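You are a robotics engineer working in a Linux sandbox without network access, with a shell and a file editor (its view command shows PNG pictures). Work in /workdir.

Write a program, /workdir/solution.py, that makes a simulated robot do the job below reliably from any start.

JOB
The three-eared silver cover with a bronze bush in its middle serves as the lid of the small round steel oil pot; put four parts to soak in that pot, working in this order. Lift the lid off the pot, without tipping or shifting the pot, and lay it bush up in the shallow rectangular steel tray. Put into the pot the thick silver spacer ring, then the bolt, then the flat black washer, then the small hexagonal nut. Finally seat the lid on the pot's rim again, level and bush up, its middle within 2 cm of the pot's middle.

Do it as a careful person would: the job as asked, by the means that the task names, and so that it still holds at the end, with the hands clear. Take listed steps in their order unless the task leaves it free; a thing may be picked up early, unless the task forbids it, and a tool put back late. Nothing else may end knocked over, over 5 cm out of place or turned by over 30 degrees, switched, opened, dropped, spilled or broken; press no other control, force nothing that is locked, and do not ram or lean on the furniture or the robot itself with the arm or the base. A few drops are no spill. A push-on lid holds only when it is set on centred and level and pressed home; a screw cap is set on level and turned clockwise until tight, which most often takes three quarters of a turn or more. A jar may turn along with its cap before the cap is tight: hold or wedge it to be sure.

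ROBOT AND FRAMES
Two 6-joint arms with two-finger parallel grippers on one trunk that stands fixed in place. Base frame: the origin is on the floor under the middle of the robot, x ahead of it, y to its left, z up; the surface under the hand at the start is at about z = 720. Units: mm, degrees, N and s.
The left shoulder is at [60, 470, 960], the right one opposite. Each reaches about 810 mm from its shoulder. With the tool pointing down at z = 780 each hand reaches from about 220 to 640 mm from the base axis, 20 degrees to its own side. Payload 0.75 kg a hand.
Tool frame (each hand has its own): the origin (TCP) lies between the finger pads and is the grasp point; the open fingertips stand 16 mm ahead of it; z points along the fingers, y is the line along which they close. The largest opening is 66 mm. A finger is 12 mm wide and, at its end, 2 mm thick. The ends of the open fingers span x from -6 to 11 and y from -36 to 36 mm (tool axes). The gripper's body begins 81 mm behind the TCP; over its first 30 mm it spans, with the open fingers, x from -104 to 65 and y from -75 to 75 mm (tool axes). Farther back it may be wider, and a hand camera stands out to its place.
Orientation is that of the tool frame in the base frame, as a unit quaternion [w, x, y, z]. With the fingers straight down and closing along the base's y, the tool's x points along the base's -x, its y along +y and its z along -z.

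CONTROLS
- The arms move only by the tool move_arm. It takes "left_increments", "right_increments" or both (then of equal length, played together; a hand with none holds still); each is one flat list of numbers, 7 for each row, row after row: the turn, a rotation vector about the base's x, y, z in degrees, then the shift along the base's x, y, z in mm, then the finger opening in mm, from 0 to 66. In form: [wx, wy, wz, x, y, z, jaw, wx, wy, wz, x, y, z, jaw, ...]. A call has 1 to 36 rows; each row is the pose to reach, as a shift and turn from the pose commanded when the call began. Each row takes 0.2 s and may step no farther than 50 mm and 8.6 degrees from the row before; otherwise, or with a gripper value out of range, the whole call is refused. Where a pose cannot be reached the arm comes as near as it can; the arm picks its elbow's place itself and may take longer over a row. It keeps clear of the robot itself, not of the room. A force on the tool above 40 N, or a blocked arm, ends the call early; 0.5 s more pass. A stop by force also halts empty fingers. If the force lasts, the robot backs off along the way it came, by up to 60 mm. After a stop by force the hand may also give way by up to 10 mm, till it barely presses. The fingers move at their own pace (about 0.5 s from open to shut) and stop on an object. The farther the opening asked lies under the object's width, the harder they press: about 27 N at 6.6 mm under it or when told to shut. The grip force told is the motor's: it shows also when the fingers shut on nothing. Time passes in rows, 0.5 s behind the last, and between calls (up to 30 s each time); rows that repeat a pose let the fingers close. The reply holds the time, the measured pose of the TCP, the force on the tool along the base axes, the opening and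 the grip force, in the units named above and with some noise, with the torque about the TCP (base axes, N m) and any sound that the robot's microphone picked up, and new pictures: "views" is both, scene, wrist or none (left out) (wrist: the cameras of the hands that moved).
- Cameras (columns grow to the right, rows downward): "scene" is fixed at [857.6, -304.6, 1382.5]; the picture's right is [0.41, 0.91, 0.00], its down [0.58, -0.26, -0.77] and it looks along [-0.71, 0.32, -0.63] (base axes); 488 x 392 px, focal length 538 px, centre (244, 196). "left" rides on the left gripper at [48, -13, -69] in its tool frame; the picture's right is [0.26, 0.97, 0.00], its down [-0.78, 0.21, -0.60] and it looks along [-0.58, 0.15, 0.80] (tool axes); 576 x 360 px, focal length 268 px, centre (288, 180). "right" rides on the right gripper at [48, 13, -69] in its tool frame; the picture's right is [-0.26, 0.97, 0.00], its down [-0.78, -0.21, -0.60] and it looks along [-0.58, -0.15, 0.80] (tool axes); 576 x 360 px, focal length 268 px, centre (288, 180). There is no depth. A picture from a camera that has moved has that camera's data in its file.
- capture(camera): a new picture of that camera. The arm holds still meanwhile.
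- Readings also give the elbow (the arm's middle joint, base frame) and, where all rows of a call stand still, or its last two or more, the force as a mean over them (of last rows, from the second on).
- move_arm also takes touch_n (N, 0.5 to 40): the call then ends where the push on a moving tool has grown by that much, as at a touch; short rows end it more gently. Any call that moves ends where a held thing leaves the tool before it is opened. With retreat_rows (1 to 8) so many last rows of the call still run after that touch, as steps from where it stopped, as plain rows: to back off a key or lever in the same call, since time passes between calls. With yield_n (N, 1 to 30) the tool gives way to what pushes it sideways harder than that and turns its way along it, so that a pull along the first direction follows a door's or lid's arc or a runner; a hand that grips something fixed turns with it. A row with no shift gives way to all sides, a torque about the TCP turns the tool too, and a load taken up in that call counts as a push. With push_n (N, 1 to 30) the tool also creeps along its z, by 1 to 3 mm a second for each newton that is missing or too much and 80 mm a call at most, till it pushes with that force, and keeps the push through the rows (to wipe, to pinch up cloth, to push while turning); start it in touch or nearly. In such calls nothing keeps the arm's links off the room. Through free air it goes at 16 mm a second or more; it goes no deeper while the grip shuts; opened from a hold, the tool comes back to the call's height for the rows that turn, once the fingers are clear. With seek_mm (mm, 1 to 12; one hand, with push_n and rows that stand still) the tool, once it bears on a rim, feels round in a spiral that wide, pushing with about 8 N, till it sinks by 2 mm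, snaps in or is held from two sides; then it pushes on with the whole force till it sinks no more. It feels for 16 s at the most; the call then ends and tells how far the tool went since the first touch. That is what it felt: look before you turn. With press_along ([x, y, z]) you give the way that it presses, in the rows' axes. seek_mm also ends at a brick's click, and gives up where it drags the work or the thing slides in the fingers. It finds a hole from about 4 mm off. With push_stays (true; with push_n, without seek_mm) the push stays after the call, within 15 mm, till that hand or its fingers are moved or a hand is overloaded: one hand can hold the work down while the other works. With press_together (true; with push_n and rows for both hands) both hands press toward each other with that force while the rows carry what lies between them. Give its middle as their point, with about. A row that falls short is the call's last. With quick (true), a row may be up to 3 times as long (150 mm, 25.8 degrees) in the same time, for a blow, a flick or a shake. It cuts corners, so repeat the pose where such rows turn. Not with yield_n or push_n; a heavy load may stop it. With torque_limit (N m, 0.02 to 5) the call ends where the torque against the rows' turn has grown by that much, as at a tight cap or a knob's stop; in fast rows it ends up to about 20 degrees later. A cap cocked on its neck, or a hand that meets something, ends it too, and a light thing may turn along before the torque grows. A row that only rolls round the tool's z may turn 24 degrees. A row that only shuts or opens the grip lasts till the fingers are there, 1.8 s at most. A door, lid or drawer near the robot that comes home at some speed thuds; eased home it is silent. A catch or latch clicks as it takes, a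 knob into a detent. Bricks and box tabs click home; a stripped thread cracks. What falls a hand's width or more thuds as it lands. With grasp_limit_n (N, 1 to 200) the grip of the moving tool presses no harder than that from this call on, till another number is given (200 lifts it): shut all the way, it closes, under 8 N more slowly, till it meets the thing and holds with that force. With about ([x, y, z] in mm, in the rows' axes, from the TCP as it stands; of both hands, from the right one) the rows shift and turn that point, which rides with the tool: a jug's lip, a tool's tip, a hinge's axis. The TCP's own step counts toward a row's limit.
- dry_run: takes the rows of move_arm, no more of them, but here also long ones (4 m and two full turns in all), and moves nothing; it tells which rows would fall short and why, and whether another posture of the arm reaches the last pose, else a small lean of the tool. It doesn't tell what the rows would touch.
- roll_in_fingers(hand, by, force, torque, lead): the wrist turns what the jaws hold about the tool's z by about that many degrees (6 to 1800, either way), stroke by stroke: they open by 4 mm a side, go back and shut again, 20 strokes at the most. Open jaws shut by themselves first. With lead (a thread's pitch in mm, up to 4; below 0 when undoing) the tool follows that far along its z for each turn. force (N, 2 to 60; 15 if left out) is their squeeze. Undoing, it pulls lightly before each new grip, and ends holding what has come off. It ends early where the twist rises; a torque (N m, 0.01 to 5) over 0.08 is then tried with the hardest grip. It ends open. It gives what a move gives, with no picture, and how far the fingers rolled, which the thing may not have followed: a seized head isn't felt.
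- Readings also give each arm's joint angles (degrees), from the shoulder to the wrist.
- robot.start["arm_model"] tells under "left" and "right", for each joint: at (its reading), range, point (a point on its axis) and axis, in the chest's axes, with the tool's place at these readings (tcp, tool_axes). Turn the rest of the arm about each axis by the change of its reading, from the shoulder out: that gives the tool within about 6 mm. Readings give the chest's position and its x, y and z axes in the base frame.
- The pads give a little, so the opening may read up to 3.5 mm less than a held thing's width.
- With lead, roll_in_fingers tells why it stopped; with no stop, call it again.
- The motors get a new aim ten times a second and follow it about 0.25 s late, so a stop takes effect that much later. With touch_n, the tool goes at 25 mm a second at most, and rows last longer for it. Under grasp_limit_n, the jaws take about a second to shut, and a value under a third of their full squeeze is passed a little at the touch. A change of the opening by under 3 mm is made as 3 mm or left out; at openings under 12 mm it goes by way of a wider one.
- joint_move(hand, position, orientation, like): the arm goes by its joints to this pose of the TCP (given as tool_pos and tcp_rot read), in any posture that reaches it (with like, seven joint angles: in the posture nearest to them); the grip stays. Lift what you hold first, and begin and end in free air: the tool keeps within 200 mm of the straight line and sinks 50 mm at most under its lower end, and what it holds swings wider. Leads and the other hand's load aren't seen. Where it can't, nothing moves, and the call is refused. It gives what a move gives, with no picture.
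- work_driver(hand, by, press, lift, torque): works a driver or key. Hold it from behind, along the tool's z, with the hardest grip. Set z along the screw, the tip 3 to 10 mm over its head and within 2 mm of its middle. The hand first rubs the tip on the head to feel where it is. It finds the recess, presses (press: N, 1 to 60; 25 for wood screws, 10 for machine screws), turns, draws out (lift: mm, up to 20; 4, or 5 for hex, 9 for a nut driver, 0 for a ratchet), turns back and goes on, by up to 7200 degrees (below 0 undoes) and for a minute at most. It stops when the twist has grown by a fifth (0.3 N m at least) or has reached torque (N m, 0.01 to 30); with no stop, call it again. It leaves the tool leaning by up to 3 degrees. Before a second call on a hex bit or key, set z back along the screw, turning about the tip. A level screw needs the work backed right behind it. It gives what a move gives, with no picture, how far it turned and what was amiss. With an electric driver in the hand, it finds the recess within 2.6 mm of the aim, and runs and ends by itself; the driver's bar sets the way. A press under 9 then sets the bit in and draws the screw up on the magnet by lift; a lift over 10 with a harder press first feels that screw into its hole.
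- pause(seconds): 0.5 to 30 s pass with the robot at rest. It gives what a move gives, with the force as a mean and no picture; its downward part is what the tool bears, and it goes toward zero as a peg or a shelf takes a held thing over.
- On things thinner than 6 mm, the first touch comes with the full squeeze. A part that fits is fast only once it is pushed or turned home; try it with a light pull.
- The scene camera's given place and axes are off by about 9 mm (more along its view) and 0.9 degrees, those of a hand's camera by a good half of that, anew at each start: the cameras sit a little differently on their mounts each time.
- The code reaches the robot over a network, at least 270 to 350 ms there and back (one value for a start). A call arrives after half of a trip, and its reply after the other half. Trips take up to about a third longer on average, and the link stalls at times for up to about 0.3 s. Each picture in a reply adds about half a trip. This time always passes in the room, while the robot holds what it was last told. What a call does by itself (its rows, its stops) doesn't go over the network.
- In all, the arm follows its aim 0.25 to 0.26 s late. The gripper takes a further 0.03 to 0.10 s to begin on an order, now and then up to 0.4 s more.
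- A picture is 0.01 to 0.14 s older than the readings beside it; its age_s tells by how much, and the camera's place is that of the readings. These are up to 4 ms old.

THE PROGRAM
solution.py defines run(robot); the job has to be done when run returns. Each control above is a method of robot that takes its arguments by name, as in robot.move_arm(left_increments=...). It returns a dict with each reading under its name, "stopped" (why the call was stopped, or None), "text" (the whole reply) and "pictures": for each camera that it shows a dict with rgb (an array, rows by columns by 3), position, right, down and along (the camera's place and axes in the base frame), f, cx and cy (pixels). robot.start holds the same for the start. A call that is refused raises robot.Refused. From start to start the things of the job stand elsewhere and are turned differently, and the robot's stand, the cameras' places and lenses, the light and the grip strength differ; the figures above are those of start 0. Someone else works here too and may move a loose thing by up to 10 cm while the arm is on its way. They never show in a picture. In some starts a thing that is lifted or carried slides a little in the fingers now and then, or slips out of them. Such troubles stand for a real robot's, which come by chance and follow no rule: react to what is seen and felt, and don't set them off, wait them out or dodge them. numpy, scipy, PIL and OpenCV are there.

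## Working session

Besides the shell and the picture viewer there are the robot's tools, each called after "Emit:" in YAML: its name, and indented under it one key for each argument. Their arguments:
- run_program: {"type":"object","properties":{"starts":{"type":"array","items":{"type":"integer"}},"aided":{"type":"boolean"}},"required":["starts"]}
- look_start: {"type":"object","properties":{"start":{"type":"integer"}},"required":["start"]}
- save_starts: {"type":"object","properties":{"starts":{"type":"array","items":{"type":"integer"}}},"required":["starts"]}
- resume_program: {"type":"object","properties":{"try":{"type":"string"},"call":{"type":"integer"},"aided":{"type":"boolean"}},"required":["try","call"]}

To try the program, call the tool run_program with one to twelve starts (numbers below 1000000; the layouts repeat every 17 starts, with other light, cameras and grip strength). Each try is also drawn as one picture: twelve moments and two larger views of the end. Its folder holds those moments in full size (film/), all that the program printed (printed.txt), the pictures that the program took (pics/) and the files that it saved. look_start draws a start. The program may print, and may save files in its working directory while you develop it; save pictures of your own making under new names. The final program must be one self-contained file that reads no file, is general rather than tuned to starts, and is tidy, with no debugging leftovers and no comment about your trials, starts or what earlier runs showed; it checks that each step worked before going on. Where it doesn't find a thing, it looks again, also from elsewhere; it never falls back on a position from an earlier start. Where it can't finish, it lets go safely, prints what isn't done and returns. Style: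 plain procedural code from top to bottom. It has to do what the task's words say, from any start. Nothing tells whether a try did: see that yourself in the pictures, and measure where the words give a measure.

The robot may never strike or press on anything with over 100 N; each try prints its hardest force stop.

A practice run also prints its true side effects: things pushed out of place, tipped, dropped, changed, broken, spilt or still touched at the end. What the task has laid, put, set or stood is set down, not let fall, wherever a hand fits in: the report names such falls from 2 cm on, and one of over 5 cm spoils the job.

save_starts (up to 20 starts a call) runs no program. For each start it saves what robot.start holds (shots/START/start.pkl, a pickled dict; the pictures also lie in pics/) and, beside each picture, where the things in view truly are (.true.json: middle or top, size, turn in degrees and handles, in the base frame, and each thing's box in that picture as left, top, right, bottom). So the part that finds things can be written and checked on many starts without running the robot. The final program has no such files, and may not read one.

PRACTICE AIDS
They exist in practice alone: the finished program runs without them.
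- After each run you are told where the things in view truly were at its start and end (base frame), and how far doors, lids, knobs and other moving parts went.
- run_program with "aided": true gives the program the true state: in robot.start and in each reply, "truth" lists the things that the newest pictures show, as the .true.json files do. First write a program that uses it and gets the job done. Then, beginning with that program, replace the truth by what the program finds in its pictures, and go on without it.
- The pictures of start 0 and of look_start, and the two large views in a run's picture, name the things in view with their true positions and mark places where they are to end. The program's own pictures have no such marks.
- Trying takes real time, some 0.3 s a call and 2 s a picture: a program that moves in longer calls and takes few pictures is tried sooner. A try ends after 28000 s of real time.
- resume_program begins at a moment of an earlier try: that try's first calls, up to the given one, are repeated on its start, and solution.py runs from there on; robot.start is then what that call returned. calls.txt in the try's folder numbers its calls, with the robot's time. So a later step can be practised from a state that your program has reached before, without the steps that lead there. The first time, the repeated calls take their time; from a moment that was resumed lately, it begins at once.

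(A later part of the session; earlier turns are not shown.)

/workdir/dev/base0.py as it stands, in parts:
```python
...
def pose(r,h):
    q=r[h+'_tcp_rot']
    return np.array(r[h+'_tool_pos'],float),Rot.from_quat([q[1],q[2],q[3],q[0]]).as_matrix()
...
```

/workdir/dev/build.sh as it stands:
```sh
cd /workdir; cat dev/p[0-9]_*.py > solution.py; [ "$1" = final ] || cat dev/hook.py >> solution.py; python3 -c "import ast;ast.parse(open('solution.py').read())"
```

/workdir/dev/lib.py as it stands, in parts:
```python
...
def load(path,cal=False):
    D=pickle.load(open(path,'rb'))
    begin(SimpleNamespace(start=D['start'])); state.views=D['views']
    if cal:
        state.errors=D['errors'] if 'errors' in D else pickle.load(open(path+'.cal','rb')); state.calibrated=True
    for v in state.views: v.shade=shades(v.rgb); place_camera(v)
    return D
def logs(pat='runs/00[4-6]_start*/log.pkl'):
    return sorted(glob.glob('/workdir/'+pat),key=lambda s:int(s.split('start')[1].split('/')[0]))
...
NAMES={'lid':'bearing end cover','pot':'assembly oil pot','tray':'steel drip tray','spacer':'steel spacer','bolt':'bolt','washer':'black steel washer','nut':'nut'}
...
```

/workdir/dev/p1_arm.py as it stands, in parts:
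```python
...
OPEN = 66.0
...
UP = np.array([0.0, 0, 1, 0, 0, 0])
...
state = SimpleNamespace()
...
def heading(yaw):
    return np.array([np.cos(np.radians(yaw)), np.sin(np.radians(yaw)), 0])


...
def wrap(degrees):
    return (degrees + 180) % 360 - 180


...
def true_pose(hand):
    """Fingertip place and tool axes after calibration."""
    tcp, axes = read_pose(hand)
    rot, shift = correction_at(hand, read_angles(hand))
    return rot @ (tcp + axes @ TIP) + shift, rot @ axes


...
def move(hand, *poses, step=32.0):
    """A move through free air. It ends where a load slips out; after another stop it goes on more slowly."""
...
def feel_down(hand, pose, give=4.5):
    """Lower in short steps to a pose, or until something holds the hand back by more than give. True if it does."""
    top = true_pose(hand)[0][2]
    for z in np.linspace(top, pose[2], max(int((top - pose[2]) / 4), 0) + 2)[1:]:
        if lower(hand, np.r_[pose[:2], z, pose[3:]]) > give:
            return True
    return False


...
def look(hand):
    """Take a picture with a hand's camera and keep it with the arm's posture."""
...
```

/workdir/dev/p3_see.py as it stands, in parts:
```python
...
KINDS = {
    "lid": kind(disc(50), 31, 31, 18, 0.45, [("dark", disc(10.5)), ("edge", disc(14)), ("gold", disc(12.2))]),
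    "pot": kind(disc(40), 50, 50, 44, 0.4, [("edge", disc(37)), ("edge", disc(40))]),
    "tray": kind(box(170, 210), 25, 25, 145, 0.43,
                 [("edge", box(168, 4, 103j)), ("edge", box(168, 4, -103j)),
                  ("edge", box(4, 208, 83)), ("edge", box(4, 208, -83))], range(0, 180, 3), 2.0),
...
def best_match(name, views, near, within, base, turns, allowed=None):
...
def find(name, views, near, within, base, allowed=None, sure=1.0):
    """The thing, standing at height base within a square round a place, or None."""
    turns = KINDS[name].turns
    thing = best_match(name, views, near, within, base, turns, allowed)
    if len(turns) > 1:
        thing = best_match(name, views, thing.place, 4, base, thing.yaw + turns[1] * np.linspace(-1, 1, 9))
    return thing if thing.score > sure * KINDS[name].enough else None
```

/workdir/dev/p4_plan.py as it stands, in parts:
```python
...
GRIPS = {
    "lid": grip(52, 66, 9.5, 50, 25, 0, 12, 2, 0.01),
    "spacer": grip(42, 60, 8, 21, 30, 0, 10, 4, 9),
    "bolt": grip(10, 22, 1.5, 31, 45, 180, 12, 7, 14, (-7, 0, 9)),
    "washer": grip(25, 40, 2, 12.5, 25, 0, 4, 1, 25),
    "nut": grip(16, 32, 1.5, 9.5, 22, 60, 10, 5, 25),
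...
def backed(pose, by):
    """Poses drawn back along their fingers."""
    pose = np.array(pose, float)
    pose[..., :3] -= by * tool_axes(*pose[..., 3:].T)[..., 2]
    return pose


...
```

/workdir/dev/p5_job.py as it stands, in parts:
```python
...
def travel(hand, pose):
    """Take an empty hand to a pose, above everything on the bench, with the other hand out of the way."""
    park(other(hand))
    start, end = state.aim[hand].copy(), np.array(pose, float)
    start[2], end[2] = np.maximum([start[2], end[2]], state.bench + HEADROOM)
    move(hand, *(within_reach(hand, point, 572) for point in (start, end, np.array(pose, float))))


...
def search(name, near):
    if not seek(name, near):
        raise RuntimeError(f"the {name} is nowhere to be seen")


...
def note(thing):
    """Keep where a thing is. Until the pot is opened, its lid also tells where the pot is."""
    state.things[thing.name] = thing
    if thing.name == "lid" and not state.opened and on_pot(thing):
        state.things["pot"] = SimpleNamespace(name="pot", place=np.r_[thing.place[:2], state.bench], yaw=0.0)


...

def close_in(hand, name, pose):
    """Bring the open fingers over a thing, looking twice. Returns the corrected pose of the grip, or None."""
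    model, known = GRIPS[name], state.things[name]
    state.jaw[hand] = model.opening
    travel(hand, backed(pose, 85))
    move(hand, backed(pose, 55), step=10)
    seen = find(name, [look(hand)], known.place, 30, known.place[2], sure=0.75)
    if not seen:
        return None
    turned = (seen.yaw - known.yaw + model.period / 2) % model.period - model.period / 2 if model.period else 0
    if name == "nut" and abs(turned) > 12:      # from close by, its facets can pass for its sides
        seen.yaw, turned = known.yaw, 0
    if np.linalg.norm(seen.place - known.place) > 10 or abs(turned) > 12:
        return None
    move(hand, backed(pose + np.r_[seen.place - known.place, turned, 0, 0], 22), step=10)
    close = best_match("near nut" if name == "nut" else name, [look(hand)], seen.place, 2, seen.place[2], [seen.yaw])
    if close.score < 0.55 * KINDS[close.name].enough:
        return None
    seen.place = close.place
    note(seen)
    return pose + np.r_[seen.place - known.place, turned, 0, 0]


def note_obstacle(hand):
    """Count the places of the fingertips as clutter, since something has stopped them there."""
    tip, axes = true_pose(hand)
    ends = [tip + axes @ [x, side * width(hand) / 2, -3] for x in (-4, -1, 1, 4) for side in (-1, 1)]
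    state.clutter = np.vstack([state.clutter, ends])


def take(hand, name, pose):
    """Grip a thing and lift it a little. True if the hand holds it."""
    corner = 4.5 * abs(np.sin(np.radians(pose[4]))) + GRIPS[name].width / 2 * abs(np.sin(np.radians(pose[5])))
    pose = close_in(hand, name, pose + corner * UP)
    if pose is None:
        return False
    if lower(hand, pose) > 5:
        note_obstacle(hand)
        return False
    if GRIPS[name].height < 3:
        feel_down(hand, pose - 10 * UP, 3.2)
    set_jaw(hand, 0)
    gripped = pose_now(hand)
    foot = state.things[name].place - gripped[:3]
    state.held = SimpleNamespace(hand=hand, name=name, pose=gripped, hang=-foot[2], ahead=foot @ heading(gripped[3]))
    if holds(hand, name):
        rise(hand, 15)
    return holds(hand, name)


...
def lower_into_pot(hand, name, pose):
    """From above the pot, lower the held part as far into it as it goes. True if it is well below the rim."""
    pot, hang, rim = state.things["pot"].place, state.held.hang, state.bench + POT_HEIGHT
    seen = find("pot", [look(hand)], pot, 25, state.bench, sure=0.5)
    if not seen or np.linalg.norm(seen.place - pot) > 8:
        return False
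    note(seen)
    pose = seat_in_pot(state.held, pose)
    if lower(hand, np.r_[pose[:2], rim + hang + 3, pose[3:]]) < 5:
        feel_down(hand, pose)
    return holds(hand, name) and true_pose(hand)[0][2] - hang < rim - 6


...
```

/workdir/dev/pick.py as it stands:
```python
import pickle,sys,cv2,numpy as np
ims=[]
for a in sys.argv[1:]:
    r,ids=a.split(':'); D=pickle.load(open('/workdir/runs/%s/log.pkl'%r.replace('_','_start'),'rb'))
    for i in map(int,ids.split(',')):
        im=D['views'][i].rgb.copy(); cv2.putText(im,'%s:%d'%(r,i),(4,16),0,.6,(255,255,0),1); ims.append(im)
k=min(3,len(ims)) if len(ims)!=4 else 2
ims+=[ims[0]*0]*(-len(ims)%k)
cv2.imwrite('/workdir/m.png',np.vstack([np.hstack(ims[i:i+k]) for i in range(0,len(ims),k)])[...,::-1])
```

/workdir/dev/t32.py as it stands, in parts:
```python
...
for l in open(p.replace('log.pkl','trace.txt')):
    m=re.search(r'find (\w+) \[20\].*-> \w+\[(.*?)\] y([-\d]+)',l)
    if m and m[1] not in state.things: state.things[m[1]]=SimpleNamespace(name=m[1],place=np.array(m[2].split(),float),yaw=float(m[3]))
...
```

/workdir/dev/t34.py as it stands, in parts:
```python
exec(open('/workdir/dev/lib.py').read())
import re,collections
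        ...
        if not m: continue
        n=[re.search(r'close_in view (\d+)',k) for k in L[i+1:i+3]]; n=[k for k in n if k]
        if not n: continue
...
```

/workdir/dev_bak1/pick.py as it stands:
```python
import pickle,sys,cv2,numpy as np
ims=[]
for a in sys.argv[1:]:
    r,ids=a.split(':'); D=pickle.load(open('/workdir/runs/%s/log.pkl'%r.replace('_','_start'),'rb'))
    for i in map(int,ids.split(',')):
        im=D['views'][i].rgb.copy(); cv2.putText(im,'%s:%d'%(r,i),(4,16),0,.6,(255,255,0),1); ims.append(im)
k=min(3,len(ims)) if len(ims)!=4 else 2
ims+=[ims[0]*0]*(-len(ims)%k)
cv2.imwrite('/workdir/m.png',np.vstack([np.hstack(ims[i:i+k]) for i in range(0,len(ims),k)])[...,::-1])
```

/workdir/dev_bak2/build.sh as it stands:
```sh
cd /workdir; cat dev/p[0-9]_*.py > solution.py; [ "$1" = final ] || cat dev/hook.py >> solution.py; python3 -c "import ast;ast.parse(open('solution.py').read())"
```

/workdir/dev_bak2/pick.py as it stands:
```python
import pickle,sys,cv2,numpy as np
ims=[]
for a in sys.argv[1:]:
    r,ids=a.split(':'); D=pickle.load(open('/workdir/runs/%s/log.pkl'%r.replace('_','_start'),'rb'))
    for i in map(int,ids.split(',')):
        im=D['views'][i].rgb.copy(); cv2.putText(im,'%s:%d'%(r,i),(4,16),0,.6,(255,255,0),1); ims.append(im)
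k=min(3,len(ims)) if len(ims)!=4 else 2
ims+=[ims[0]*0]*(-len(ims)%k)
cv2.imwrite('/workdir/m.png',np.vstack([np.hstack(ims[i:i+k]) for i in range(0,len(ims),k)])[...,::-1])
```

```bash
cd /workdir && python3 - <<'E'
import glob,re,numpy as np,pickle
V=lambda s:np.array(s.split(),float)
for f in sorted(glob.glob('/workdir/runs/01[3-9]_start*/trace.txt')):
    if '014' in f or '016' in f: continue
    L=open(f).read().split('\n'); ev=[]
    T={t['name']:t for t in pickle.load(open(f.replace('trace.txt','log.pkl'),'rb'))['start'].get('truth',[])}
    pot=None
    for i,l in enumerate(L):
        m=re.search(r'find bolt \[1\] \[(.*?)\].*-> bolt\[(.*?)\] y([-\d]+) s([\d.]+)',l)
        if m:
            d=V(m[2])-V(m[1]); a=np.radians(float(m[3])); ev.append('look-known %.1f s%s'%(d[0]*np.cos(a)+d[1]*np.sin(a),m[4]))
        m=re.search(r'truth bolt \[(.*?)\] yaw ([-\d.]+)',l)
        if m: tb=eval(m[1]); ty=np.radians(float(m[2]))
        if 'seat_in_pot' in l and any('bolt' in k for k in L[i-4:i+1]): pot=i
        if pot and i==pot+4 and 'assembly oil pot' in T:
            d=np.subtract(tb,T['assembly oil pot']['centre']); ev.append('in pot along %.1f'%(d[0]*np.cos(ty)+d[1]*np.sin(ty)))
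    print(f.split('/')[-2][2:].replace('_start',':'),' | '.join(ev))
E
grep -n "find bolt" runs/019_start66/trace.txt; python3 dev/pick.py 019_66:66,67,68
```

```text
3:17 
3:21 look-known -5.2 s0.56 | in pot along -2.8
3:28 
3:30 look-known -4.8 s0.57 | look-known -4.3 s0.56 | look-known -3.8 s0.58 | in pot along -4.2
5:19 look-known 1.3 s0.51 | in pot along -3.6
5:22 look-known 0.6 s0.54 | in pot along 0.5
5:23 look-known 1.1 s0.55 | in pot along -1.0
5:24 look-known 3.7 s0.55 | in pot along 3.9
5:25 look-known -0.5 s0.58 | in pot along 7.7
5:26 look-known 1.9 s0.55 | in pot along -2.0
5:27 look-known 0.8 s0.53 | in pot along -2.9
5:29 look-known 2.2 s0.58 | in pot along 1.3
7:48 look-known 2.1 s0.59 | in pot along 1.4
7:49 look-known -1.0 s0.55 | in pot along -0.4
7:50 look-known -4.4 s0.54 | in pot along -5.0
7:51 look-known -1.1 s0.56 | in pot along 2.0
7:52 look-known 1.3 s0.48 | look-known 0.8 s0.56 | in pot along -2.5
7:54 look-known -1.3 s0.59 | in pot along 1.0
7:62 look-known 0.7 s0.54 | in pot along -1.4
8:38 look-known 0.1 s0.57 | in pot along 1.0
8:41 look-known 3.0 s0.57 | in pot along 4.1
8:47 look-known 1.5 s0.53 | in pot along -1.7
8:59 look-known 0.3 s0.57 | in pot along 1.3
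8:61 look-known 1.6 s0.53 | look-known 0.0 s0.51 | in pot along 27.3
8:63 look-known 1.4 s0.54 | in pot along -5.1
8:69 look-known 1.6 s0.49 | in pot along -1.7
8:86 look-known -2.2 s0.53 | in pot along -0.5
9:53 look-known 0.7 s0.50 | in pot along -3.6
9:56 look-known -0.7 s0.48 | in pot along -0.9
9:57 look-known -2.3 s0.39 | in pot along 3.0
9:60 look-known 1.1 s0.52 | in pot along -2.0
9:64 look-known -3.8 s0.56 | look-known -4.9 s0.56 | look-known -4.4 s0.51 | look-known 1.2 s0.55 | in pot along -0.4
9:66 look-known 4.9 s0.42 | in pot along -9.6
8: 44  95.3 find bolt [20] [440.   0.] 450 717.8  -> bolt[ 291.3 -259.2  717.8] y220 s0.57 
235:228 512.5 find bolt [1] [ 291.3 -259.2  717.8] 30 717.8 -> bolt[ 288.3 -263.2  717.8] y220 s0.42 
```

View /workdir/m.png

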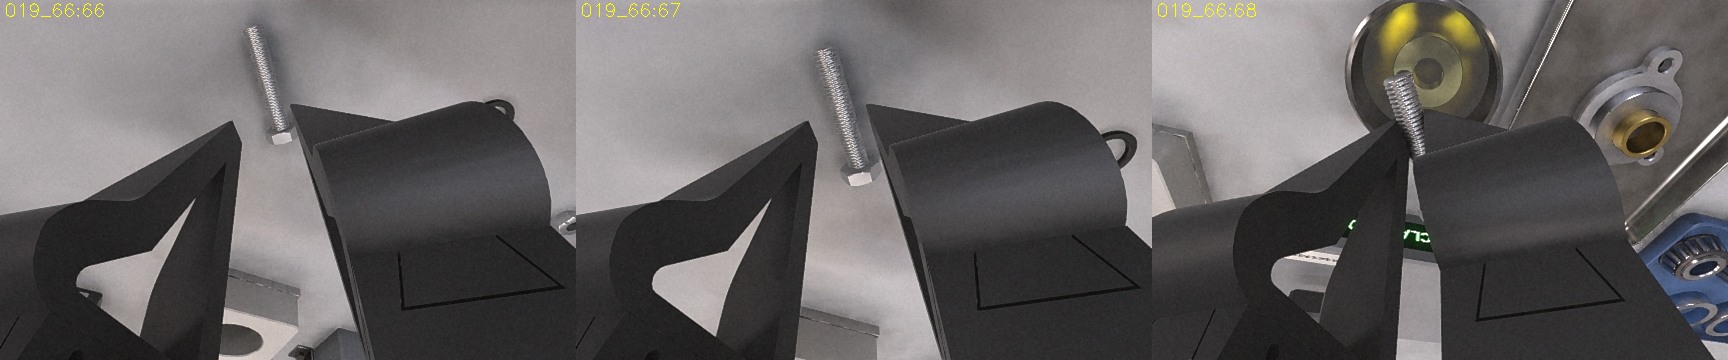

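```bash
cd /workdir && cat > dev/t35.py <<'E'
# collect bolt cases: (survey views, close views, true place in my frame)
exec(open('/workdir/dev/lib.py').read())
import re
V=lambda s:np.array(s.split(),float)
cases=[]
for p in logs('runs/01[35789]_start*/log.pkl'):
    D=pickle.load(open(p,'rb')); s=p.split('start')[1].split('/')[0]
    L=open(p.replace('log.pkl','trace.txt')).read().split('\n'); est={}
    for l in L:
        m=re.search(r'find (\w+) \[20\].*-> \w+\[(.*?)\] y([-\d]+)',l)
        if m and m[1] not in est: est[m[1]]=(V(m[2]),float(m[3]))
    T=D['views'][19].truth
    ns=[n for n in ('lid','spacer','washer','nut') if NAMES[n] in T]
    a=np.array([complex(*T[NAMES[n]]['centre'][:2]) for n in ns]); b=np.array([complex(*est[n][0][:2]) for n in ns])
    k=((b-b.mean())*(a-a.mean()).conj()).sum()/(abs(a-a.mean())**2).sum()
    f=lambda c:(lambda z:np.array([z.real,z.imag,D['bench']]))(b.mean()+k*(complex(*c[:2])-a.mean()))
    close=[]
    for i,l in enumerate(L):
        if re.search(r'find bolt \[1\].*-> bolt',l):
            n=[re.search(r'close_in view (\d+)',x) for x in L[i-2:i+3]]; n=[int(x[1]) for x in n if x]
            if len(n)==2: close.append((n,f(D['views'][n[1]].truth['bolt']['centre']),D['views'][n[1]].truth['bolt']['yaw']+np.degrees(np.angle(k))))
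    if not close: continue
    cases.append(dict(p=p,s=s,true=f(T['bolt']['centre']),yaw=T['bolt']['yaw']+np.degrees(np.angle(k)),est=est['bolt'],close=close))
    c=cases[-1]; d=c['est'][0]-c['true']
    print(s,int(s)%17,'survey along %.1f across %.1f dyaw %.0f'%(d@heading(c['yaw']),d@heading(c['yaw']+90),wrap(c['est'][1]-c['yaw'])))
pickle.dump(cases,open('/workdir/dev/boltcases.pkl','wb'))
E
python3 dev/t35.py
```

```text
19 2 survey along -0.8 across 0.3 dyaw 3
21 4 survey along 0.2 across -0.1 dyaw 2
22 5 survey along -0.2 across 1.0 dyaw 1
23 6 survey along -0.2 across 0.1 dyaw 3
24 7 survey along 0.4 across 0.5 dyaw 1
25 8 survey along -1.2 across 1.3 dyaw 0
26 9 survey along -1.4 across -0.0 dyaw 2
27 10 survey along -0.6 across -1.0 dyaw 3
29 12 survey along -0.8 across 0.2 dyaw 1
30 13 survey along -0.4 across 1.2 dyaw 0
38 4 survey along -0.1 across -0.0 dyaw 2
41 7 survey along -0.1 across 0.7 dyaw 1
47 13 survey along -0.8 across 1.5 dyaw 0
48 14 survey along 1.0 across 0.4 dyaw -1
49 15 survey along 0.7 across 0.5 dyaw -0
50 16 survey along 0.3 across -0.3 dyaw 1
51 0 survey along 1.6 across -0.2 dyaw 1
52 1 survey along 0.4 across -0.3 dyaw 4
53 2 survey along 0.9 across 0.9 dyaw 3
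54 3 survey along 1.0 across 0.5 dyaw 1
56 5 survey along 0.8 across 0.7 dyaw 1
57 6 survey along -1.1 across -0.2 dyaw 3
59 8 survey along -0.9 across 1.5 dyaw 1
60 9 survey along -1.4 across 0.1 dyaw 2
61 10 survey along -1.0 across -0.4 dyaw 3
62 11 survey along 0.1 across 0.6 dyaw 3
63 12 survey along -0.4 across -0.1 dyaw 2
64 13 survey along -0.1 across 0.6 dyaw 0
66 15 survey along 0.8 across 0.3 dyaw 0
69 1 survey along -0.1 across -0.1 dyaw 4
86 1 survey along 0.1 across -0.6 dyaw 4
```

```bash
cd /workdir && python3 - <<'E'
def sub(f,a,b):
    s=open(f).read(); assert s.count(a)==1,(f,a,s.count(a)); open(f,'w').write(s.replace(a,b))
p1,p5='dev/p1_arm.py','dev/p5_job.py'
s=open(p5).read()
a=s.index('def close_in('); b=s.index('def note_obstacle')
s=s[:a]+'''def shift_of(seen, known):
    """How far off a close picture shows a thing. Of the bolt, one picture tells the sides well but not the ends."""
    shift, along = seen.place - known.place, heading(known.yaw)
    return shift - (shift @ along) * along if known.name == "bolt" else shift


def close_in(hand, name, pose):
    """Bring the open fingers over a thing, looking twice. Returns the corrected pose of the grip, or None."""
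    model, known = GRIPS[name], state.things[name]
    state.jaw[hand] = OPEN
    travel(hand, backed(pose, 85))
    move(hand, backed(pose, 55), step=10)
    seen = find(name, [look(hand)], known.place, 30, known.place[2], sure=0.75)
    if not seen:
        return None
    turned = (seen.yaw - known.yaw + model.period / 2) % model.period - model.period / 2 if model.period else 0
    if name == "nut" and abs(turned) > 12:      # from close by, its facets can pass for its sides
        turned = 0
    if np.linalg.norm(seen.place - known.place) > 10 or abs(turned) > 12:
        return None
    state.jaw[hand] = model.opening
    move(hand, backed(pose + np.r_[shift_of(seen, known), turned, 0, 0], 22), step=10)
    seen = best_match("near nut" if name == "nut" else name, [look(hand)], seen.place, 2, seen.place[2], [seen.yaw])
    if seen.score < 0.55 * KINDS[seen.name].enough:
        return None
    shift = shift_of(seen, known)
    note(SimpleNamespace(name=name, place=known.place + shift, yaw=known.yaw + turned))
    return pose + np.r_[shift, turned, 0, 0]


'''+s[b:]
open(p5,'w').write(s)
sub(p5,"true_pose(hand)[0][2] - hang < rim - 6",'true_pose(hand)[0][2] - hang < rim - (12 if name == "bolt" else 6)')
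sub(p5,"feel_down(hand, pose - 10 * UP, 3.2)","feel_down(hand, pose - 10 * UP, 3)")
sub(p1,"max(int((top - pose[2]) / 4), 0)","max(int((top - pose[2]) / (give - 0.5)), 0)")
E
bash dev/build.sh && python3 -c "import solution"
```

```text
(no output)
```

Emit:
run_program:
  starts: [81,83,67,76,78,103,80,68]
  aided: true

```text
start 81: the program ran to its end; ended at 508 s after 239 calls; force stops 0; side effects: none; picture: runs/020_start81/film.png
truly, at the start (base frame, mm): bearing end cover middle [529.0, 34.0, 780.0], turned -135.0 degrees; steel drip tray top [558.0, 227.0, 723.0], turned 55.0 degrees; steel spacer middle [407.0, -95.0, 728.0], turned -144.0 degrees; assembly oil pot middle [529.0, 34.0, 745.0], turned -135.0 degrees; bolt middle [342.0, -153.0, 729.0], turned -102.0 degrees; black steel washer middle [411.0, 15.0, 721.0], turned -48.0 degrees; nut middle [450.0, 129.0, 724.0], turned -82.0 degrees; gauge lifting lever middle [404.0, -367.0, 858.0], turned to -0.0 degrees (shut 0.0, open 60.0); gauge plunger middle [431.0, -332.0, 801.0], slid to -0.0 (shut 0.0, open 37.0); bronze bush middle [529.0, 34.0, 791.0], slid to 0.0 (shut 0.0, open 11.0); black clamp lever middle [643.0, -36.0, 794.0], turned to 0.0 degrees (shut 0.0, open 90.0); bolts drawer middle [294.0, -110.0, 597.0], slid to 0.0 (shut 0.0, open 360.0); steel drip tray middle [558.0, 227.0, 732.0], turned 55.0 degrees
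truly, at the end (base frame, mm): bearing end cover middle [530.0, 31.0, 780.0], turned -135.0 degrees; steel drip tray top [558.0, 227.0, 723.0], turned 56.0 degrees; assembly oil pot middle [529.0, 34.0, 745.0], turned -135.0 degrees; bolt middle [525.0, 38.0, 746.0], turned -133.0 degrees; gauge lifting lever middle [404.0, -367.0, 858.0], turned to -0.0 degrees (shut 0.0, open 60.0); gauge power key middle [423.0, -324.0, 855.0], slid to -0.0 (shut 0.0, open 2.0); gauge plunger middle [431.0, -332.0, 801.0], slid to -0.0 (shut 0.0, open 37.0); steel drip tray middle [558.0, 227.0, 732.0], turned 56.0 degrees; bronze bush middle [530.0, 31.0, 791.0], slid to 0.0 (shut 0.0, open 11.0); red degreaser wick tin middle [615.0, -516.0, 744.0], turned -135.0 degrees
truly, parts that move: gauge lifting lever turns from 0 (shut) to 60 (open) degrees: -0 at the start, -0 to -0 on the way, -0 at the end; gauge plunger slides from 0 (shut) to 37 (open) mm: -0 at the start, -0 to -0 on the way, -0 at the end; bronze bush slides from 0 (shut) to 11 (open) mm: 0 at the start, 0 to 0 on the way, 0 at the end; black clamp lever turns from 0 (shut) to 90 (open) degrees: 0 at the start, 0 to 0 on the way, 0 at the end; bolts drawer slides from 0 (shut) to 360 (open) mm: 0 at the start, 0 to 0 on the way, 0 at the end; gauge power key slides from 0 (shut) to 2 (open) mm: -0 at the start, -0 to -0 on the way, -0 at the end; red air valve turns from 0 (shut) to 90 (open) degrees: 90 at the start, 90 to 90 on the way, 90 at the end; plugs drawer slides from 0 (shut) to 360 (open) mm: 0 at the start, 0 to 0 on the way, 0 at the end
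The four parts are in the pot and the lid is back on it.

start 83: the program ran to its end; ended at 544 s after 251 calls; force stops 0; side effects: none; picture: runs/020_start83/film.png
truly, at the start (base frame, mm): bearing end cover middle [350.0, 0.0, 780.0], turned -90.0 degrees; steel drip tray top [347.0, 146.0, 723.0], turned 89.0 degrees; steel spacer middle [354.0, -89.0, 728.0], turned 14.0 degrees; assembly oil pot middle [350.0, 0.0, 745.0], turned -90.0 degrees; bolt middle [292.0, -258.0, 729.0], turned -140.0 degrees; black steel washer middle [255.0, -137.0, 721.0], turned 156.0 degrees; nut middle [285.0, -25.0, 724.0], turned 177.0 degrees; bronze bush middle [350.0, 0.0, 791.0], slid to 0.0 (shut 0.0, open 11.0); steel drip tray middle [347.0, 146.0, 732.0], turned 89.0 degrees; red air valve middle [546.0, 120.0, 794.0], turned to 90.0 degrees (shut 0.0, open 90.0); black clamp lever middle [530.0, -21.0, 794.0], turned to 0.0 degrees (shut 0.0, open 90.0); gauge power key middle [578.0, -380.0, 855.0], slid to -0.0 (shut 0.0, open 2.0); gauge plunger middle [590.0, -380.0, 801.0], slid to -0.0 (shut 0.0, open 37.0); taper roller bearing middle [460.0, 320.0, 735.0], turned 0.0 degrees; bearing outer ring middle [555.0, 318.0, 732.0], turned -90.0 degrees; taper roller bearing middle [460.0, 400.0, 735.0], turned -30.0 degrees
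truly, at the end (base frame, mm): bearing end cover middle [349.0, -2.0, 780.0], turned -90.0 degrees; steel drip tray top [347.0, 146.0, 723.0], turned 89.0 degrees; assembly oil pot middle [350.0, 0.0, 745.0], turned -90.0 degrees; gauge power key middle [578.0, -380.0, 855.0], slid to -0.0 (shut 0.0, open 2.0); taper roller bearing middle [460.0, 320.0, 735.0], turned 0.0 degrees; taper roller bearing middle [460.0, 400.0, 735.0], turned -30.0 degrees; gauge lifting lever middle [595.0, -424.0, 858.0], turned to -0.0 degrees (shut 0.0, open 60.0); steel drip tray middle [347.0, 146.0, 732.0], turned 89.0 degrees; gauge plunger middle [590.0, -380.0, 801.0], slid to -0.0 (shut 0.0, open 37.0); taper roller bearing middle [460.0, 480.0, 735.0], turned -60.0 degrees; blue parts tray middle [510.0, 440.0, 729.0], turned -90.0 degrees; bearing outer ring middle [555.0, 318.0, 732.0], turned -90.0 degrees; bearing outer ring middle [555.0, 398.0, 732.0], turned -90.0 degrees; red air valve middle [546.0, 120.0, 794.0], turned to 90.0 degrees (shut 0.0, open 90.0); taper roller bearing middle [460.0, 560.0, 735.0], turned -90.0 degrees; bearing outer ring middle [555.0, 478.0, 732.0], turned -90.0 degrees
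truly, parts that move: bronze bush slides from 0 (shut) to 11 (open) mm: 0 at the start, 0 to 0 on the way, 0 at the end; red air valve turns from 0 (shut) to 90 (open) degrees: 90 at the start, 90 to 90 on the way, 90 at the end; black clamp lever turns from 0 (shut) to 90 (open) degrees: 0 at the start, 0 to 0 on the way, 0 at the end; gauge power key slides from 0 (shut) to 2 (open) mm: -0 at the start, -0 to -0 on the way, -0 at the end; gauge plunger slides from 0 (shut) to 37 (open) mm: -0 at the start, -0 to -0 on the way, -0 at the end; gauge lifting lever turns from 0 (shut) to 60 (open) degrees: -0 at the start, -0 to -0 on the way, -0 at the end; plugs drawer slides from 0 (shut) to 360 (open) mm: 0 at the start, 0 to 0 on the way, 0 at the end; bolts drawer slides from 0 (shut) to 360 (open) mm: 0 at the start, 0 to 0 on the way, 0 at the end
The four parts are in the pot and the lid is back on it.

start 67: the program ran to its end; ended at 183 s after 72 calls; force stops 3, the hardest at 40 N; side effects: none; picture: runs/020_start67/film.png
truly, at the start (base frame, mm): bearing end cover middle [545.0, -21.0, 780.0], turned -135.0 degrees; steel drip tray top [620.0, 227.0, 723.0], turned -119.0 degrees; steel spacer middle [520.0, -113.0, 728.0], turned -149.0 degrees; assembly oil pot middle [545.0, -21.0, 745.0], turned -135.0 degrees; bolt middle [344.0, -211.0, 729.0], turned -67.0 degrees; black steel washer middle [437.0, -44.0, 721.0], turned -119.0 degrees; nut middle [361.0, 66.0, 724.0], turned -87.0 degrees; bronze bush middle [545.0, -21.0, 791.0], slid to 0.0 (shut 0.0, open 11.0); gauge lifting lever middle [404.0, -438.0, 858.0], turned to -0.0 degrees (shut 0.0, open 60.0); gauge plunger middle [431.0, -403.0, 801.0],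 slid to -0.0 (shut 0.0, open 37.0)
truly, at the end (base frame, mm): bearing end cover middle [547.0, -22.0, 780.0], turned -135.0 degrees; steel drip tray top [620.0, 227.0, 723.0], turned -119.0 degrees; steel spacer middle [520.0, -113.0, 728.0], turned -149.0 degrees; assembly oil pot middle [545.0, -21.0, 745.0], turned -135.0 degrees; bolt middle [344.0, -211.0, 729.0], turned -67.0 degrees; black steel washer middle [437.0, -44.0, 721.0], turned -119.0 degrees; nut middle [361.0, 66.0, 724.0], turned -87.0 degrees; gauge power key middle [423.0, -395.0, 855.0], slid to -0.0 (shut 0.0, open 2.0); gauge lifting lever middle [404.0, -438.0, 858.0], turned to -0.0 degrees (shut 0.0, open 60.0); gauge plunger middle [431.0, -403.0, 801.0], slid to -0.0 (shut 0.0, open 37.0); steel drip tray middle [620.0, 227.0, 732.0], turned -119.0 degrees; bronze bush middle [547.0, -22.0, 791.0], slid to 0.0 (shut 0.0, open 11.0); black clamp lever middle [643.0, -106.0, 794.0], turned to 0.0 degrees (shut 0.0, open 90.0)
truly, parts that move: bronze bush slides from 0 (shut) to 11 (open) mm: 0 at the start, 0 to 0 on the way, 0 at the end; gauge lifting lever turns from 0 (shut) to 60 (open) degrees: -0 at the start, -0 to -0 on the way, -0 at the end; gauge plunger slides from 0 (shut) to 37 (open) mm: -0 at the start, -0 to -0 on the way, -0 at the end; bolts drawer slides from 0 (shut) to 360 (open) mm: 0 at the start, 0 to 0 on the way, 0 at the end; black clamp lever turns from 0 (shut) to 90 (open) degrees: 0 at the start, 0 to 0 on the way, 0 at the end; gauge power key slides from 0 (shut) to 2 (open) mm: -0 at the start, -0 to -0 on the way, -0 at the end; red air valve turns from 0 (shut) to 90 (open) degrees: 90 at the start, 90 to 90 on the way, 90 at the end; plugs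 drawer slides from 0 (shut) to 360 (open) mm: 0 at the start, 0 to 0 on the way, 0 at the end
Stopped: the left arm is stopped on its way. Not done: lay the lid in the tray; put the spacer into the pot; put the bolt into the pot; put the washer into the pot; put the nut into the pot; seat the lid.

start 76: the program ran to its end; ended at 581 s after 266 calls; force stops 0; side effects: none; picture: runs/020_start76/film.png
truly, at the start (base frame, mm): bearing end cover middle [334.0, 50.0, 780.0], turned -90.0 degrees; steel drip tray top [274.0, 230.0, 723.0], turned -90.0 degrees; steel spacer middle [315.0, -75.0, 728.0], turned -30.0 degrees; assembly oil pot middle [334.0, 50.0, 745.0], turned -90.0 degrees; bolt middle [365.0, -169.0, 729.0], turned 144.0 degrees; black steel washer middle [267.0, 45.0, 721.0], turned -82.0 degrees; bronze bush middle [334.0, 50.0, 791.0], slid to 0.0 (shut 0.0, open 11.0); black clamp lever middle [530.0, 29.0, 794.0], turned to 0.0 degrees (shut 0.0, open 90.0); steel drip tray middle [274.0, 230.0, 732.0], turned -90.0 degrees; red air valve middle [546.0, 170.0, 794.0], turned to 90.0 degrees (shut 0.0, open 90.0); gauge power key middle [578.0, -330.0, 855.0], slid to -0.0 (shut 0.0, open 2.0); taper roller bearing middle [444.0, 370.0, 735.0], turned 0.0 degrees; gauge plunger middle [590.0, -330.0, 801.0], slid to -0.0 (shut 0.0, open 37.0)
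truly, at the end (base frame, mm): bearing end cover middle [337.0, 47.0, 780.0], turned -90.0 degrees; steel drip tray top [274.0, 230.0, 723.0], turned -90.0 degrees; assembly oil pot middle [335.0, 48.0, 745.0], turned -90.0 degrees; gauge power key middle [578.0, -330.0, 855.0], slid to -0.0 (shut 0.0, open 2.0); steel drip tray middle [274.0, 230.0, 732.0], turned -90.0 degrees; taper roller bearing middle [444.0, 370.0, 735.0], turned 0.0 degrees; gauge lifting lever middle [595.0, -374.0, 858.0], turned to -0.0 degrees (shut 0.0, open 60.0); taper roller bearing middle [444.0, 450.0, 735.0], turned -30.0 degrees; gauge plunger middle [590.0, -330.0, 801.0], slid to -0.0 (shut 0.0, open 37.0); red air valve middle [546.0, 170.0, 794.0], turned to 90.0 degrees (shut 0.0, open 90.0); bearing outer ring middle [539.0, 368.0, 732.0], turned -90.0 degrees; bronze bush middle [337.0, 47.0, 791.0], slid to 0.0 (shut 0.0, open 11.0); taper roller bearing middle [444.0, 530.0, 735.0], turned -60.0 degrees; blue parts tray middle [494.0, 490.0, 729.0], turned -90.0 degrees; bearing outer ring middle [539.0, 448.0, 732.0], turned -90.0 degrees; bearing outer ring middle [539.0, 528.0, 732.0], turned -90.0 degrees
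truly, parts that move: bronze bush slides from 0 (shut) to 11 (open) mm: 0 at the start, 0 to 0 on the way, 0 at the end; black clamp lever turns from 0 (shut) to 90 (open) degrees: 0 at the start, 0 to 0 on the way, 0 at the end; red air valve turns from 0 (shut) to 90 (open) degrees: 90 at the start, 90 to 90 on the way, 90 at the end; gauge power key slides from 0 (shut) to 2 (open) mm: -0 at the start, -0 to -0 on the way, -0 at the end; gauge plunger slides from 0 (shut) to 37 (open) mm: -0 at the start, -0 to -0 on the way, -0 at the end; gauge lifting lever turns from 0 (shut) to 60 (open) degrees: -0 at the start, -0 to -0 on the way, -0 at the end; bolts drawer slides from 0 (shut) to 360 (open) mm: 0 at the start, 0 to 0 on the way, 0 at the end
The four parts are in the pot and the lid is back on it.

start 78: the program ran to its end; ended at 570 s after 272 calls; force stops 0; side effects: none; picture: runs/020_start78/film.png
truly, at the start (base frame, mm): bearing end cover middle [490.0, 50.0, 780.0], turned -90.0 degrees; steel drip tray top [419.0, 252.0, 723.0], turned -88.0 degrees; steel spacer middle [357.0, -92.0, 728.0], turned 5.0 degrees; assembly oil pot middle [490.0, 50.0, 745.0], turned -90.0 degrees; bolt middle [412.0, -280.0, 729.0], turned 12.0 degrees; black steel washer middle [354.0, -2.0, 721.0], turned 162.0 degrees; nut middle [387.0, 76.0, 724.0], turned -100.0 degrees; bronze bush middle [490.0, 50.0, 791.0], slid to 0.0 (shut 0.0, open 11.0); steel drip tray middle [419.0, 252.0, 732.0], turned -88.0 degrees; black clamp lever middle [680.0, 29.0, 794.0], turned to 0.0 degrees (shut 0.0, open 90.0); red air valve middle [696.0, 170.0, 794.0], turned to 90.0 degrees (shut 0.0, open 90.0); bolts drawer middle [486.0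, -270.0, 597.0], slid to 0.0 (shut 0.0, open 360.0)
truly, at the end (base frame, mm): bearing end cover middle [492.0, 46.0, 780.0], turned -93.0 degrees; steel drip tray top [419.0, 252.0, 723.0], turned -88.0 degrees; assembly oil pot middle [490.0, 50.0, 745.0], turned -90.0 degrees; bolt middle [492.0, 51.0, 747.0], turned 47.0 degrees; steel drip tray middle [419.0, 252.0, 732.0], turned -88.0 degrees; bronze bush middle [492.0, 46.0, 791.0], slid to 0.0 (shut 0.0, open 11.0); gauge power key middle [728.0, -330.0, 855.0], slid to -0.0 (shut 0.0, open 2.0); bolts drawer middle [486.0, -270.0, 597.0], slid to 0.0 (shut 0.0, open 360.0); gauge lifting lever middle [745.0, -375.0, 858.0], turned to -0.0 degrees (shut 0.0, open 60.0); red air valve middle [696.0, 170.0, 794.0], turned to 90.0 degrees (shut 0.0, open 90.0)
truly, parts that move: bronze bush slides from 0 (shut) to 11 (open) mm: 0 at the start, 0 to 0 on the way, 0 at the end; black clamp lever turns from 0 (shut) to 90 (open) degrees: 0 at the start, 0 to 0 on the way, 0 at the end; red air valve turns from 0 (shut) to 90 (open) degrees: 90 at the start, 90 to 90 on the way, 90 at the end; bolts drawer slides from 0 (shut) to 360 (open) mm: 0 at the start, 0 to 0 on the way, 0 at the end; plugs drawer slides from 0 (shut) to 360 (open) mm: 0 at the start, 0 to 0 on the way, 0 at the end; gauge power key slides from 0 (shut) to 2 (open) mm: -0 at the start, -0 to -0 on the way, -0 at the end; gauge plunger slides from 0 (shut) to 37 (open) mm: -0 at the start, -0 to -0 on the way, -0 at the end; gauge lifting lever turns from 0 (shut) to 60 (open) degrees: -0 at the start, -0 to -0 on the way, -0 at the end
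The four parts are in the pot and the lid is back on it.

start 103: the program ran to its end; ended at 613 s after 280 calls; force stops 0; side effects: none; picture: runs/020_start103/film.png
truly, at the start (base frame, mm): bearing end cover middle [402.0, 0.0, 780.0], turned -90.0 degrees; steel drip tray top [328.0, 231.0, 723.0], turned -79.0 degrees; steel spacer middle [365.0, -167.0, 728.0], turned -29.0 degrees; assembly oil pot middle [402.0, 0.0, 745.0], turned -90.0 degrees; bolt middle [472.0, -226.0, 729.0], turned 64.0 degrees; black steel washer middle [251.0, -107.0, 721.0], turned 11.0 degrees; nut middle [270.0, -3.0, 724.0], turned 90.0 degrees; bronze bush middle [402.0, 0.0, 791.0], slid to 0.0 (shut 0.0, open 11.0); gauge power key middle [628.0, -380.0, 855.0], slid to -0.0 (shut 0.0, open 2.0); black clamp lever middle [580.0, -21.0, 794.0], turned to 0.0 degrees (shut 0.0, open 90.0); steel drip tray middle [328.0, 231.0, 732.0], turned -79.0 degrees; gauge plunger middle [640.0, -380.0, 801.0], slid to -0.0 (shut 0.0, open 37.0); gauge lifting lever middle [645.0, -424.0, 858.0], turned to -0.0 degrees (shut 0.0, open 60.0); red air valve middle [596.0, 120.0, 794.0], turned to 90.0 degrees (shut 0.0, open 90.0)
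truly, at the end (base frame, mm): bearing end cover middle [404.0, -3.0, 780.0], turned -89.0 degrees; steel drip tray top [328.0, 231.0, 723.0], turned -79.0 degrees; assembly oil pot middle [402.0, -1.0, 745.0], turned -90.0 degrees; steel drip tray middle [328.0, 231.0, 732.0], turned -79.0 degrees; taper roller bearing middle [512.0, 320.0, 735.0], turned 0.0 degrees; taper roller bearing middle [512.0, 400.0, 735.0], turned -30.0 degrees; gauge power key middle [628.0, -380.0, 855.0], slid to -0.0 (shut 0.0, open 2.0); gauge lifting lever middle [645.0, -424.0, 858.0], turned to -0.0 degrees (shut 0.0, open 60.0); gauge plunger middle [640.0, -380.0, 801.0], slid to -0.0 (shut 0.0, open 37.0); blue parts tray middle [562.0, 440.0, 729.0], turned -90.0 degrees; bearing outer ring middle [607.0, 318.0, 732.0], turned -90.0 degrees; bearing outer ring middle [607.0, 398.0, 732.0], turned -90.0 degrees; red air valve middle [596.0, 120.0, 794.0], turned to 90.0 degrees (shut 0.0, open 90.0); bronze bush middle [404.0, -3.0, 791.0], slid to 0.0 (shut 0.0, open 11.0); black clamp lever middle [580.0, -21.0, 794.0], turned to 0.0 degrees (shut 0.0, open 90.0)
truly, parts that move: bronze bush slides from 0 (shut) to 11 (open) mm: 0 at the start, 0 to 0 on the way, 0 at the end; gauge power key slides from 0 (shut) to 2 (open) mm: -0 at the start, -0 to -0 on the way, -0 at the end; black clamp lever turns from 0 (shut) to 90 (open) degrees: 0 at the start, 0 to 0 on the way, 0 at the end; gauge plunger slides from 0 (shut) to 37 (open) mm: -0 at the start, -0 to -0 on the way, -0 at the end; gauge lifting lever turns from 0 (shut) to 60 (open) degrees: -0 at the start, -0 to -0 on the way, -0 at the end; red air valve turns from 0 (shut) to 90 (open) degrees: 90 at the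 start, 90 to 90 on the way, 90 at the end; bolts drawer slides from 0 (shut) to 360 (open) mm: 0 at the start, 0 to 0 on the way, 0 at the end; plugs drawer slides from 0 (shut) to 360 (open) mm: 0 at the start, 0 to 0 on the way, 0 at the end
The four parts are in the pot and the lid is back on it.

start 80: the program ran to its end; ended at 610 s after 278 calls; force stops 0; side effects: none; picture: runs/020_start80/film.png
truly, at the start (base frame, mm): bearing end cover middle [400.0, -50.0, 780.0], turned -90.0 degrees; steel drip tray top [320.0, 248.0, 723.0], turned 173.0 degrees; steel spacer middle [529.0, -179.0, 728.0], turned 159.0 degrees; assembly oil pot middle [400.0, -50.0, 745.0], turned -90.0 degrees; bolt middle [283.0, -133.0, 729.0], turned -47.0 degrees; black steel washer middle [255.0, -244.0, 721.0], turned -4.0 degrees; nut middle [334.0, -131.0, 724.0], turned -124.0 degrees; bronze bush middle [400.0, -50.0, 791.0], slid to 0.0 (shut 0.0, open 11.0); red air valve middle [596.0, 70.0, 794.0], turned to 90.0 degrees (shut 0.0, open 90.0); black clamp lever middle [580.0, -71.0, 794.0], turned to 0.0 degrees (shut 0.0, open 90.0); steel drip tray middle [320.0, 248.0, 732.0], turned 173.0 degrees; taper roller bearing middle [510.0, 270.0, 735.0], turned 0.0 degrees; gauge power key middle [628.0, -430.0, 855.0], slid to -0.0 (shut 0.0, open 2.0); bearing outer ring middle [605.0, 268.0, 732.0], turned -90.0 degrees; taper roller bearing middle [510.0, 350.0, 735.0], turned -30.0 degrees; gauge lifting lever middle [645.0, -474.0, 858.0], turned to -0.0 degrees (shut 0.0, open 60.0)
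truly, at the end (base frame, mm): bearing end cover middle [406.0, -52.0, 780.0], turned -94.0 degrees; steel drip tray top [320.0, 248.0, 723.0], turned 173.0 degrees; assembly oil pot middle [402.0, -51.0, 745.0], turned -89.0 degrees; bolt middle [404.0, -48.0, 747.0], turned 18.0 degrees; nut middle [401.0, -61.0, 748.0], turned -160.0 degrees; steel drip tray middle [320.0, 248.0, 732.0], turned 173.0 degrees; taper roller bearing middle [510.0, 350.0, 735.0], turned -30.0 degrees; taper roller bearing middle [510.0, 270.0, 735.0], turned 0.0 degrees; taper roller bearing middle [510.0, 430.0, 735.0], turned -60.0 degrees; gauge power key middle [628.0, -430.0, 855.0], slid to -0.0 (shut 0.0, open 2.0); bronze bush middle [406.0, -52.0, 791.0], slid to 0.0 (shut 0.0, open 11.0); blue parts tray middle [560.0, 390.0, 729.0], turned -90.0 degrees; taper roller bearing middle [510.0, 510.0, 735.0], turned -90.0 degrees; gauge lifting lever middle [645.0, -474.0, 858.0], turned to -0.0 degrees (shut 0.0, open 60.0); bearing outer ring middle [605.0, 348.0, 732.0], turned -90.0 degrees; bearing outer ring middle [605.0, 268.0, 732.0], turned -90.0 degrees
truly, parts that move: bronze bush slides from 0 (shut) to 11 (open) mm: 0 at the start, 0 to 0 on the way, 0 at the end; red air valve turns from 0 (shut) to 90 (open) degrees: 90 at the start, 90 to 90 on the way, 90 at the end; black clamp lever turns from 0 (shut) to 90 (open) degrees: 0 at the start, 0 to 0 on the way, 0 at the end; gauge power key slides from 0 (shut) to 2 (open) mm: -0 at the start, -0 to -0 on the way, -0 at the end; gauge lifting lever turns from 0 (shut) to 60 (open) degrees: -0 at the start, -0 to -0 on the way, -0 at the end; bolts drawer slides from 0 (shut) to 360 (open) mm: 0 at the start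, 0 to 0 on the way, 0 at the end; plugs drawer slides from 0 (shut) to 360 (open) mm: 0 at the start, 0 to 0 on the way, 0 at the end; gauge plunger slides from 0 (shut) to 37 (open) mm: -0 at the start, -0 to -0 on the way, -0 at the end
The four parts are in the pot and the lid is back on it.

start 68: the program ran to its end; ended at 555 s after 248 calls; force stops 0; side effects: none; picture: runs/020_start68/film.png
truly, at the start (base frame, mm): bearing end cover middle [400.0, -40.0, 780.0], turned -90.0 degrees; steel drip tray top [313.0, 227.0, 723.0], turned 7.0 degrees; steel spacer middle [325.0, -94.0, 728.0], turned 87.0 degrees; assembly oil pot middle [400.0, -40.0, 745.0], turned -90.0 degrees; bolt middle [327.0, -323.0, 729.0], turned -76.0 degrees; black steel washer middle [262.0, -214.0, 721.0], turned 49.0 degrees; nut middle [289.0, 69.0, 724.0], turned -73.0 degrees; gauge power key middle [578.0, -330.0, 855.0], slid to -0.0 (shut 0.0, open 2.0); gauge lifting lever middle [595.0, -374.0, 858.0], turned to -0.0 degrees (shut 0.0, open 60.0); gauge plunger middle [590.0, -330.0, 801.0], slid to -0.0 (shut 0.0, open 37.0); bronze bush middle [400.0, -40.0, 791.0], slid to 0.0 (shut 0.0, open 11.0); steel drip tray middle [313.0, 227.0, 732.0], turned 7.0 degrees; black clamp lever middle [530.0, 29.0, 794.0], turned to 0.0 degrees (shut 0.0, open 90.0); red air valve middle [546.0, 170.0, 794.0], turned to 90.0 degrees (shut 0.0, open 90.0)
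truly, at the end (base frame, mm): bearing end cover middle [402.0, -41.0, 780.0], turned -91.0 degrees; steel drip tray top [313.0, 227.0, 723.0], turned 7.0 degrees; assembly oil pot middle [399.0, -40.0, 745.0], turned -89.0 degrees; bolt middle [401.0, -37.0, 747.0], turned -89.0 degrees; black steel washer middle [414.0, -22.0, 735.0], turned 90.0 degrees; gauge power key middle [578.0, -330.0, 855.0], slid to -0.0 (shut 0.0, open 2.0); steel drip tray middle [313.0, 227.0, 732.0], turned 7.0 degrees; gauge lifting lever middle [595.0, -374.0, 858.0], turned to -0.0 degrees (shut 0.0, open 60.0); gauge plunger middle [590.0, -330.0, 801.0], slid to -0.0 (shut 0.0, open 37.0); taper roller bearing middle [510.0, 280.0, 735.0], turned 0.0 degrees; red air valve middle [546.0, 170.0, 794.0], turned to 90.0 degrees (shut 0.0, open 90.0); bronze bush middle [402.0, -41.0, 791.0], slid to 0.0 (shut 0.0, open 11.0); blue parts tray middle [560.0, 400.0, 729.0], turned -90.0 degrees; black clamp lever middle [530.0, 29.0, 794.0], turned to 0.0 degrees (shut 0.0, open 90.0)
truly, parts that move: gauge power key slides from 0 (shut) to 2 (open) mm: -0 at the start, -0 to -0 on the way, -0 at the end; gauge lifting lever turns from 0 (shut) to 60 (open) degrees: -0 at the start, -0 to -0 on the way, -0 at the end; gauge plunger slides from 0 (shut) to 37 (open) mm: -0 at the start, -0 to -0 on the way, -0 at the end; bronze bush slides from 0 (shut) to 11 (open) mm: 0 at the start, 0 to 0 on the way, 0 at the end; black clamp lever turns from 0 (shut) to 90 (open) degrees: 0 at the start, 0 to 0 on the way, 0 at the end; red air valve turns from 0 (shut) to 90 (open) degrees: 90 at the start, 90 to 90 on the way, 90 at the end; bolts drawer slides from 0 (shut) to 360 (open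) mm: 0 at the start, 0 to 0 on the way, 0 at the end; plugs drawer slides from 0 (shut) to 360 (open) mm: 0 at the start, 0 to 0 on the way, 0 at the end
The four parts are in the pot and the lid is back on it.
```

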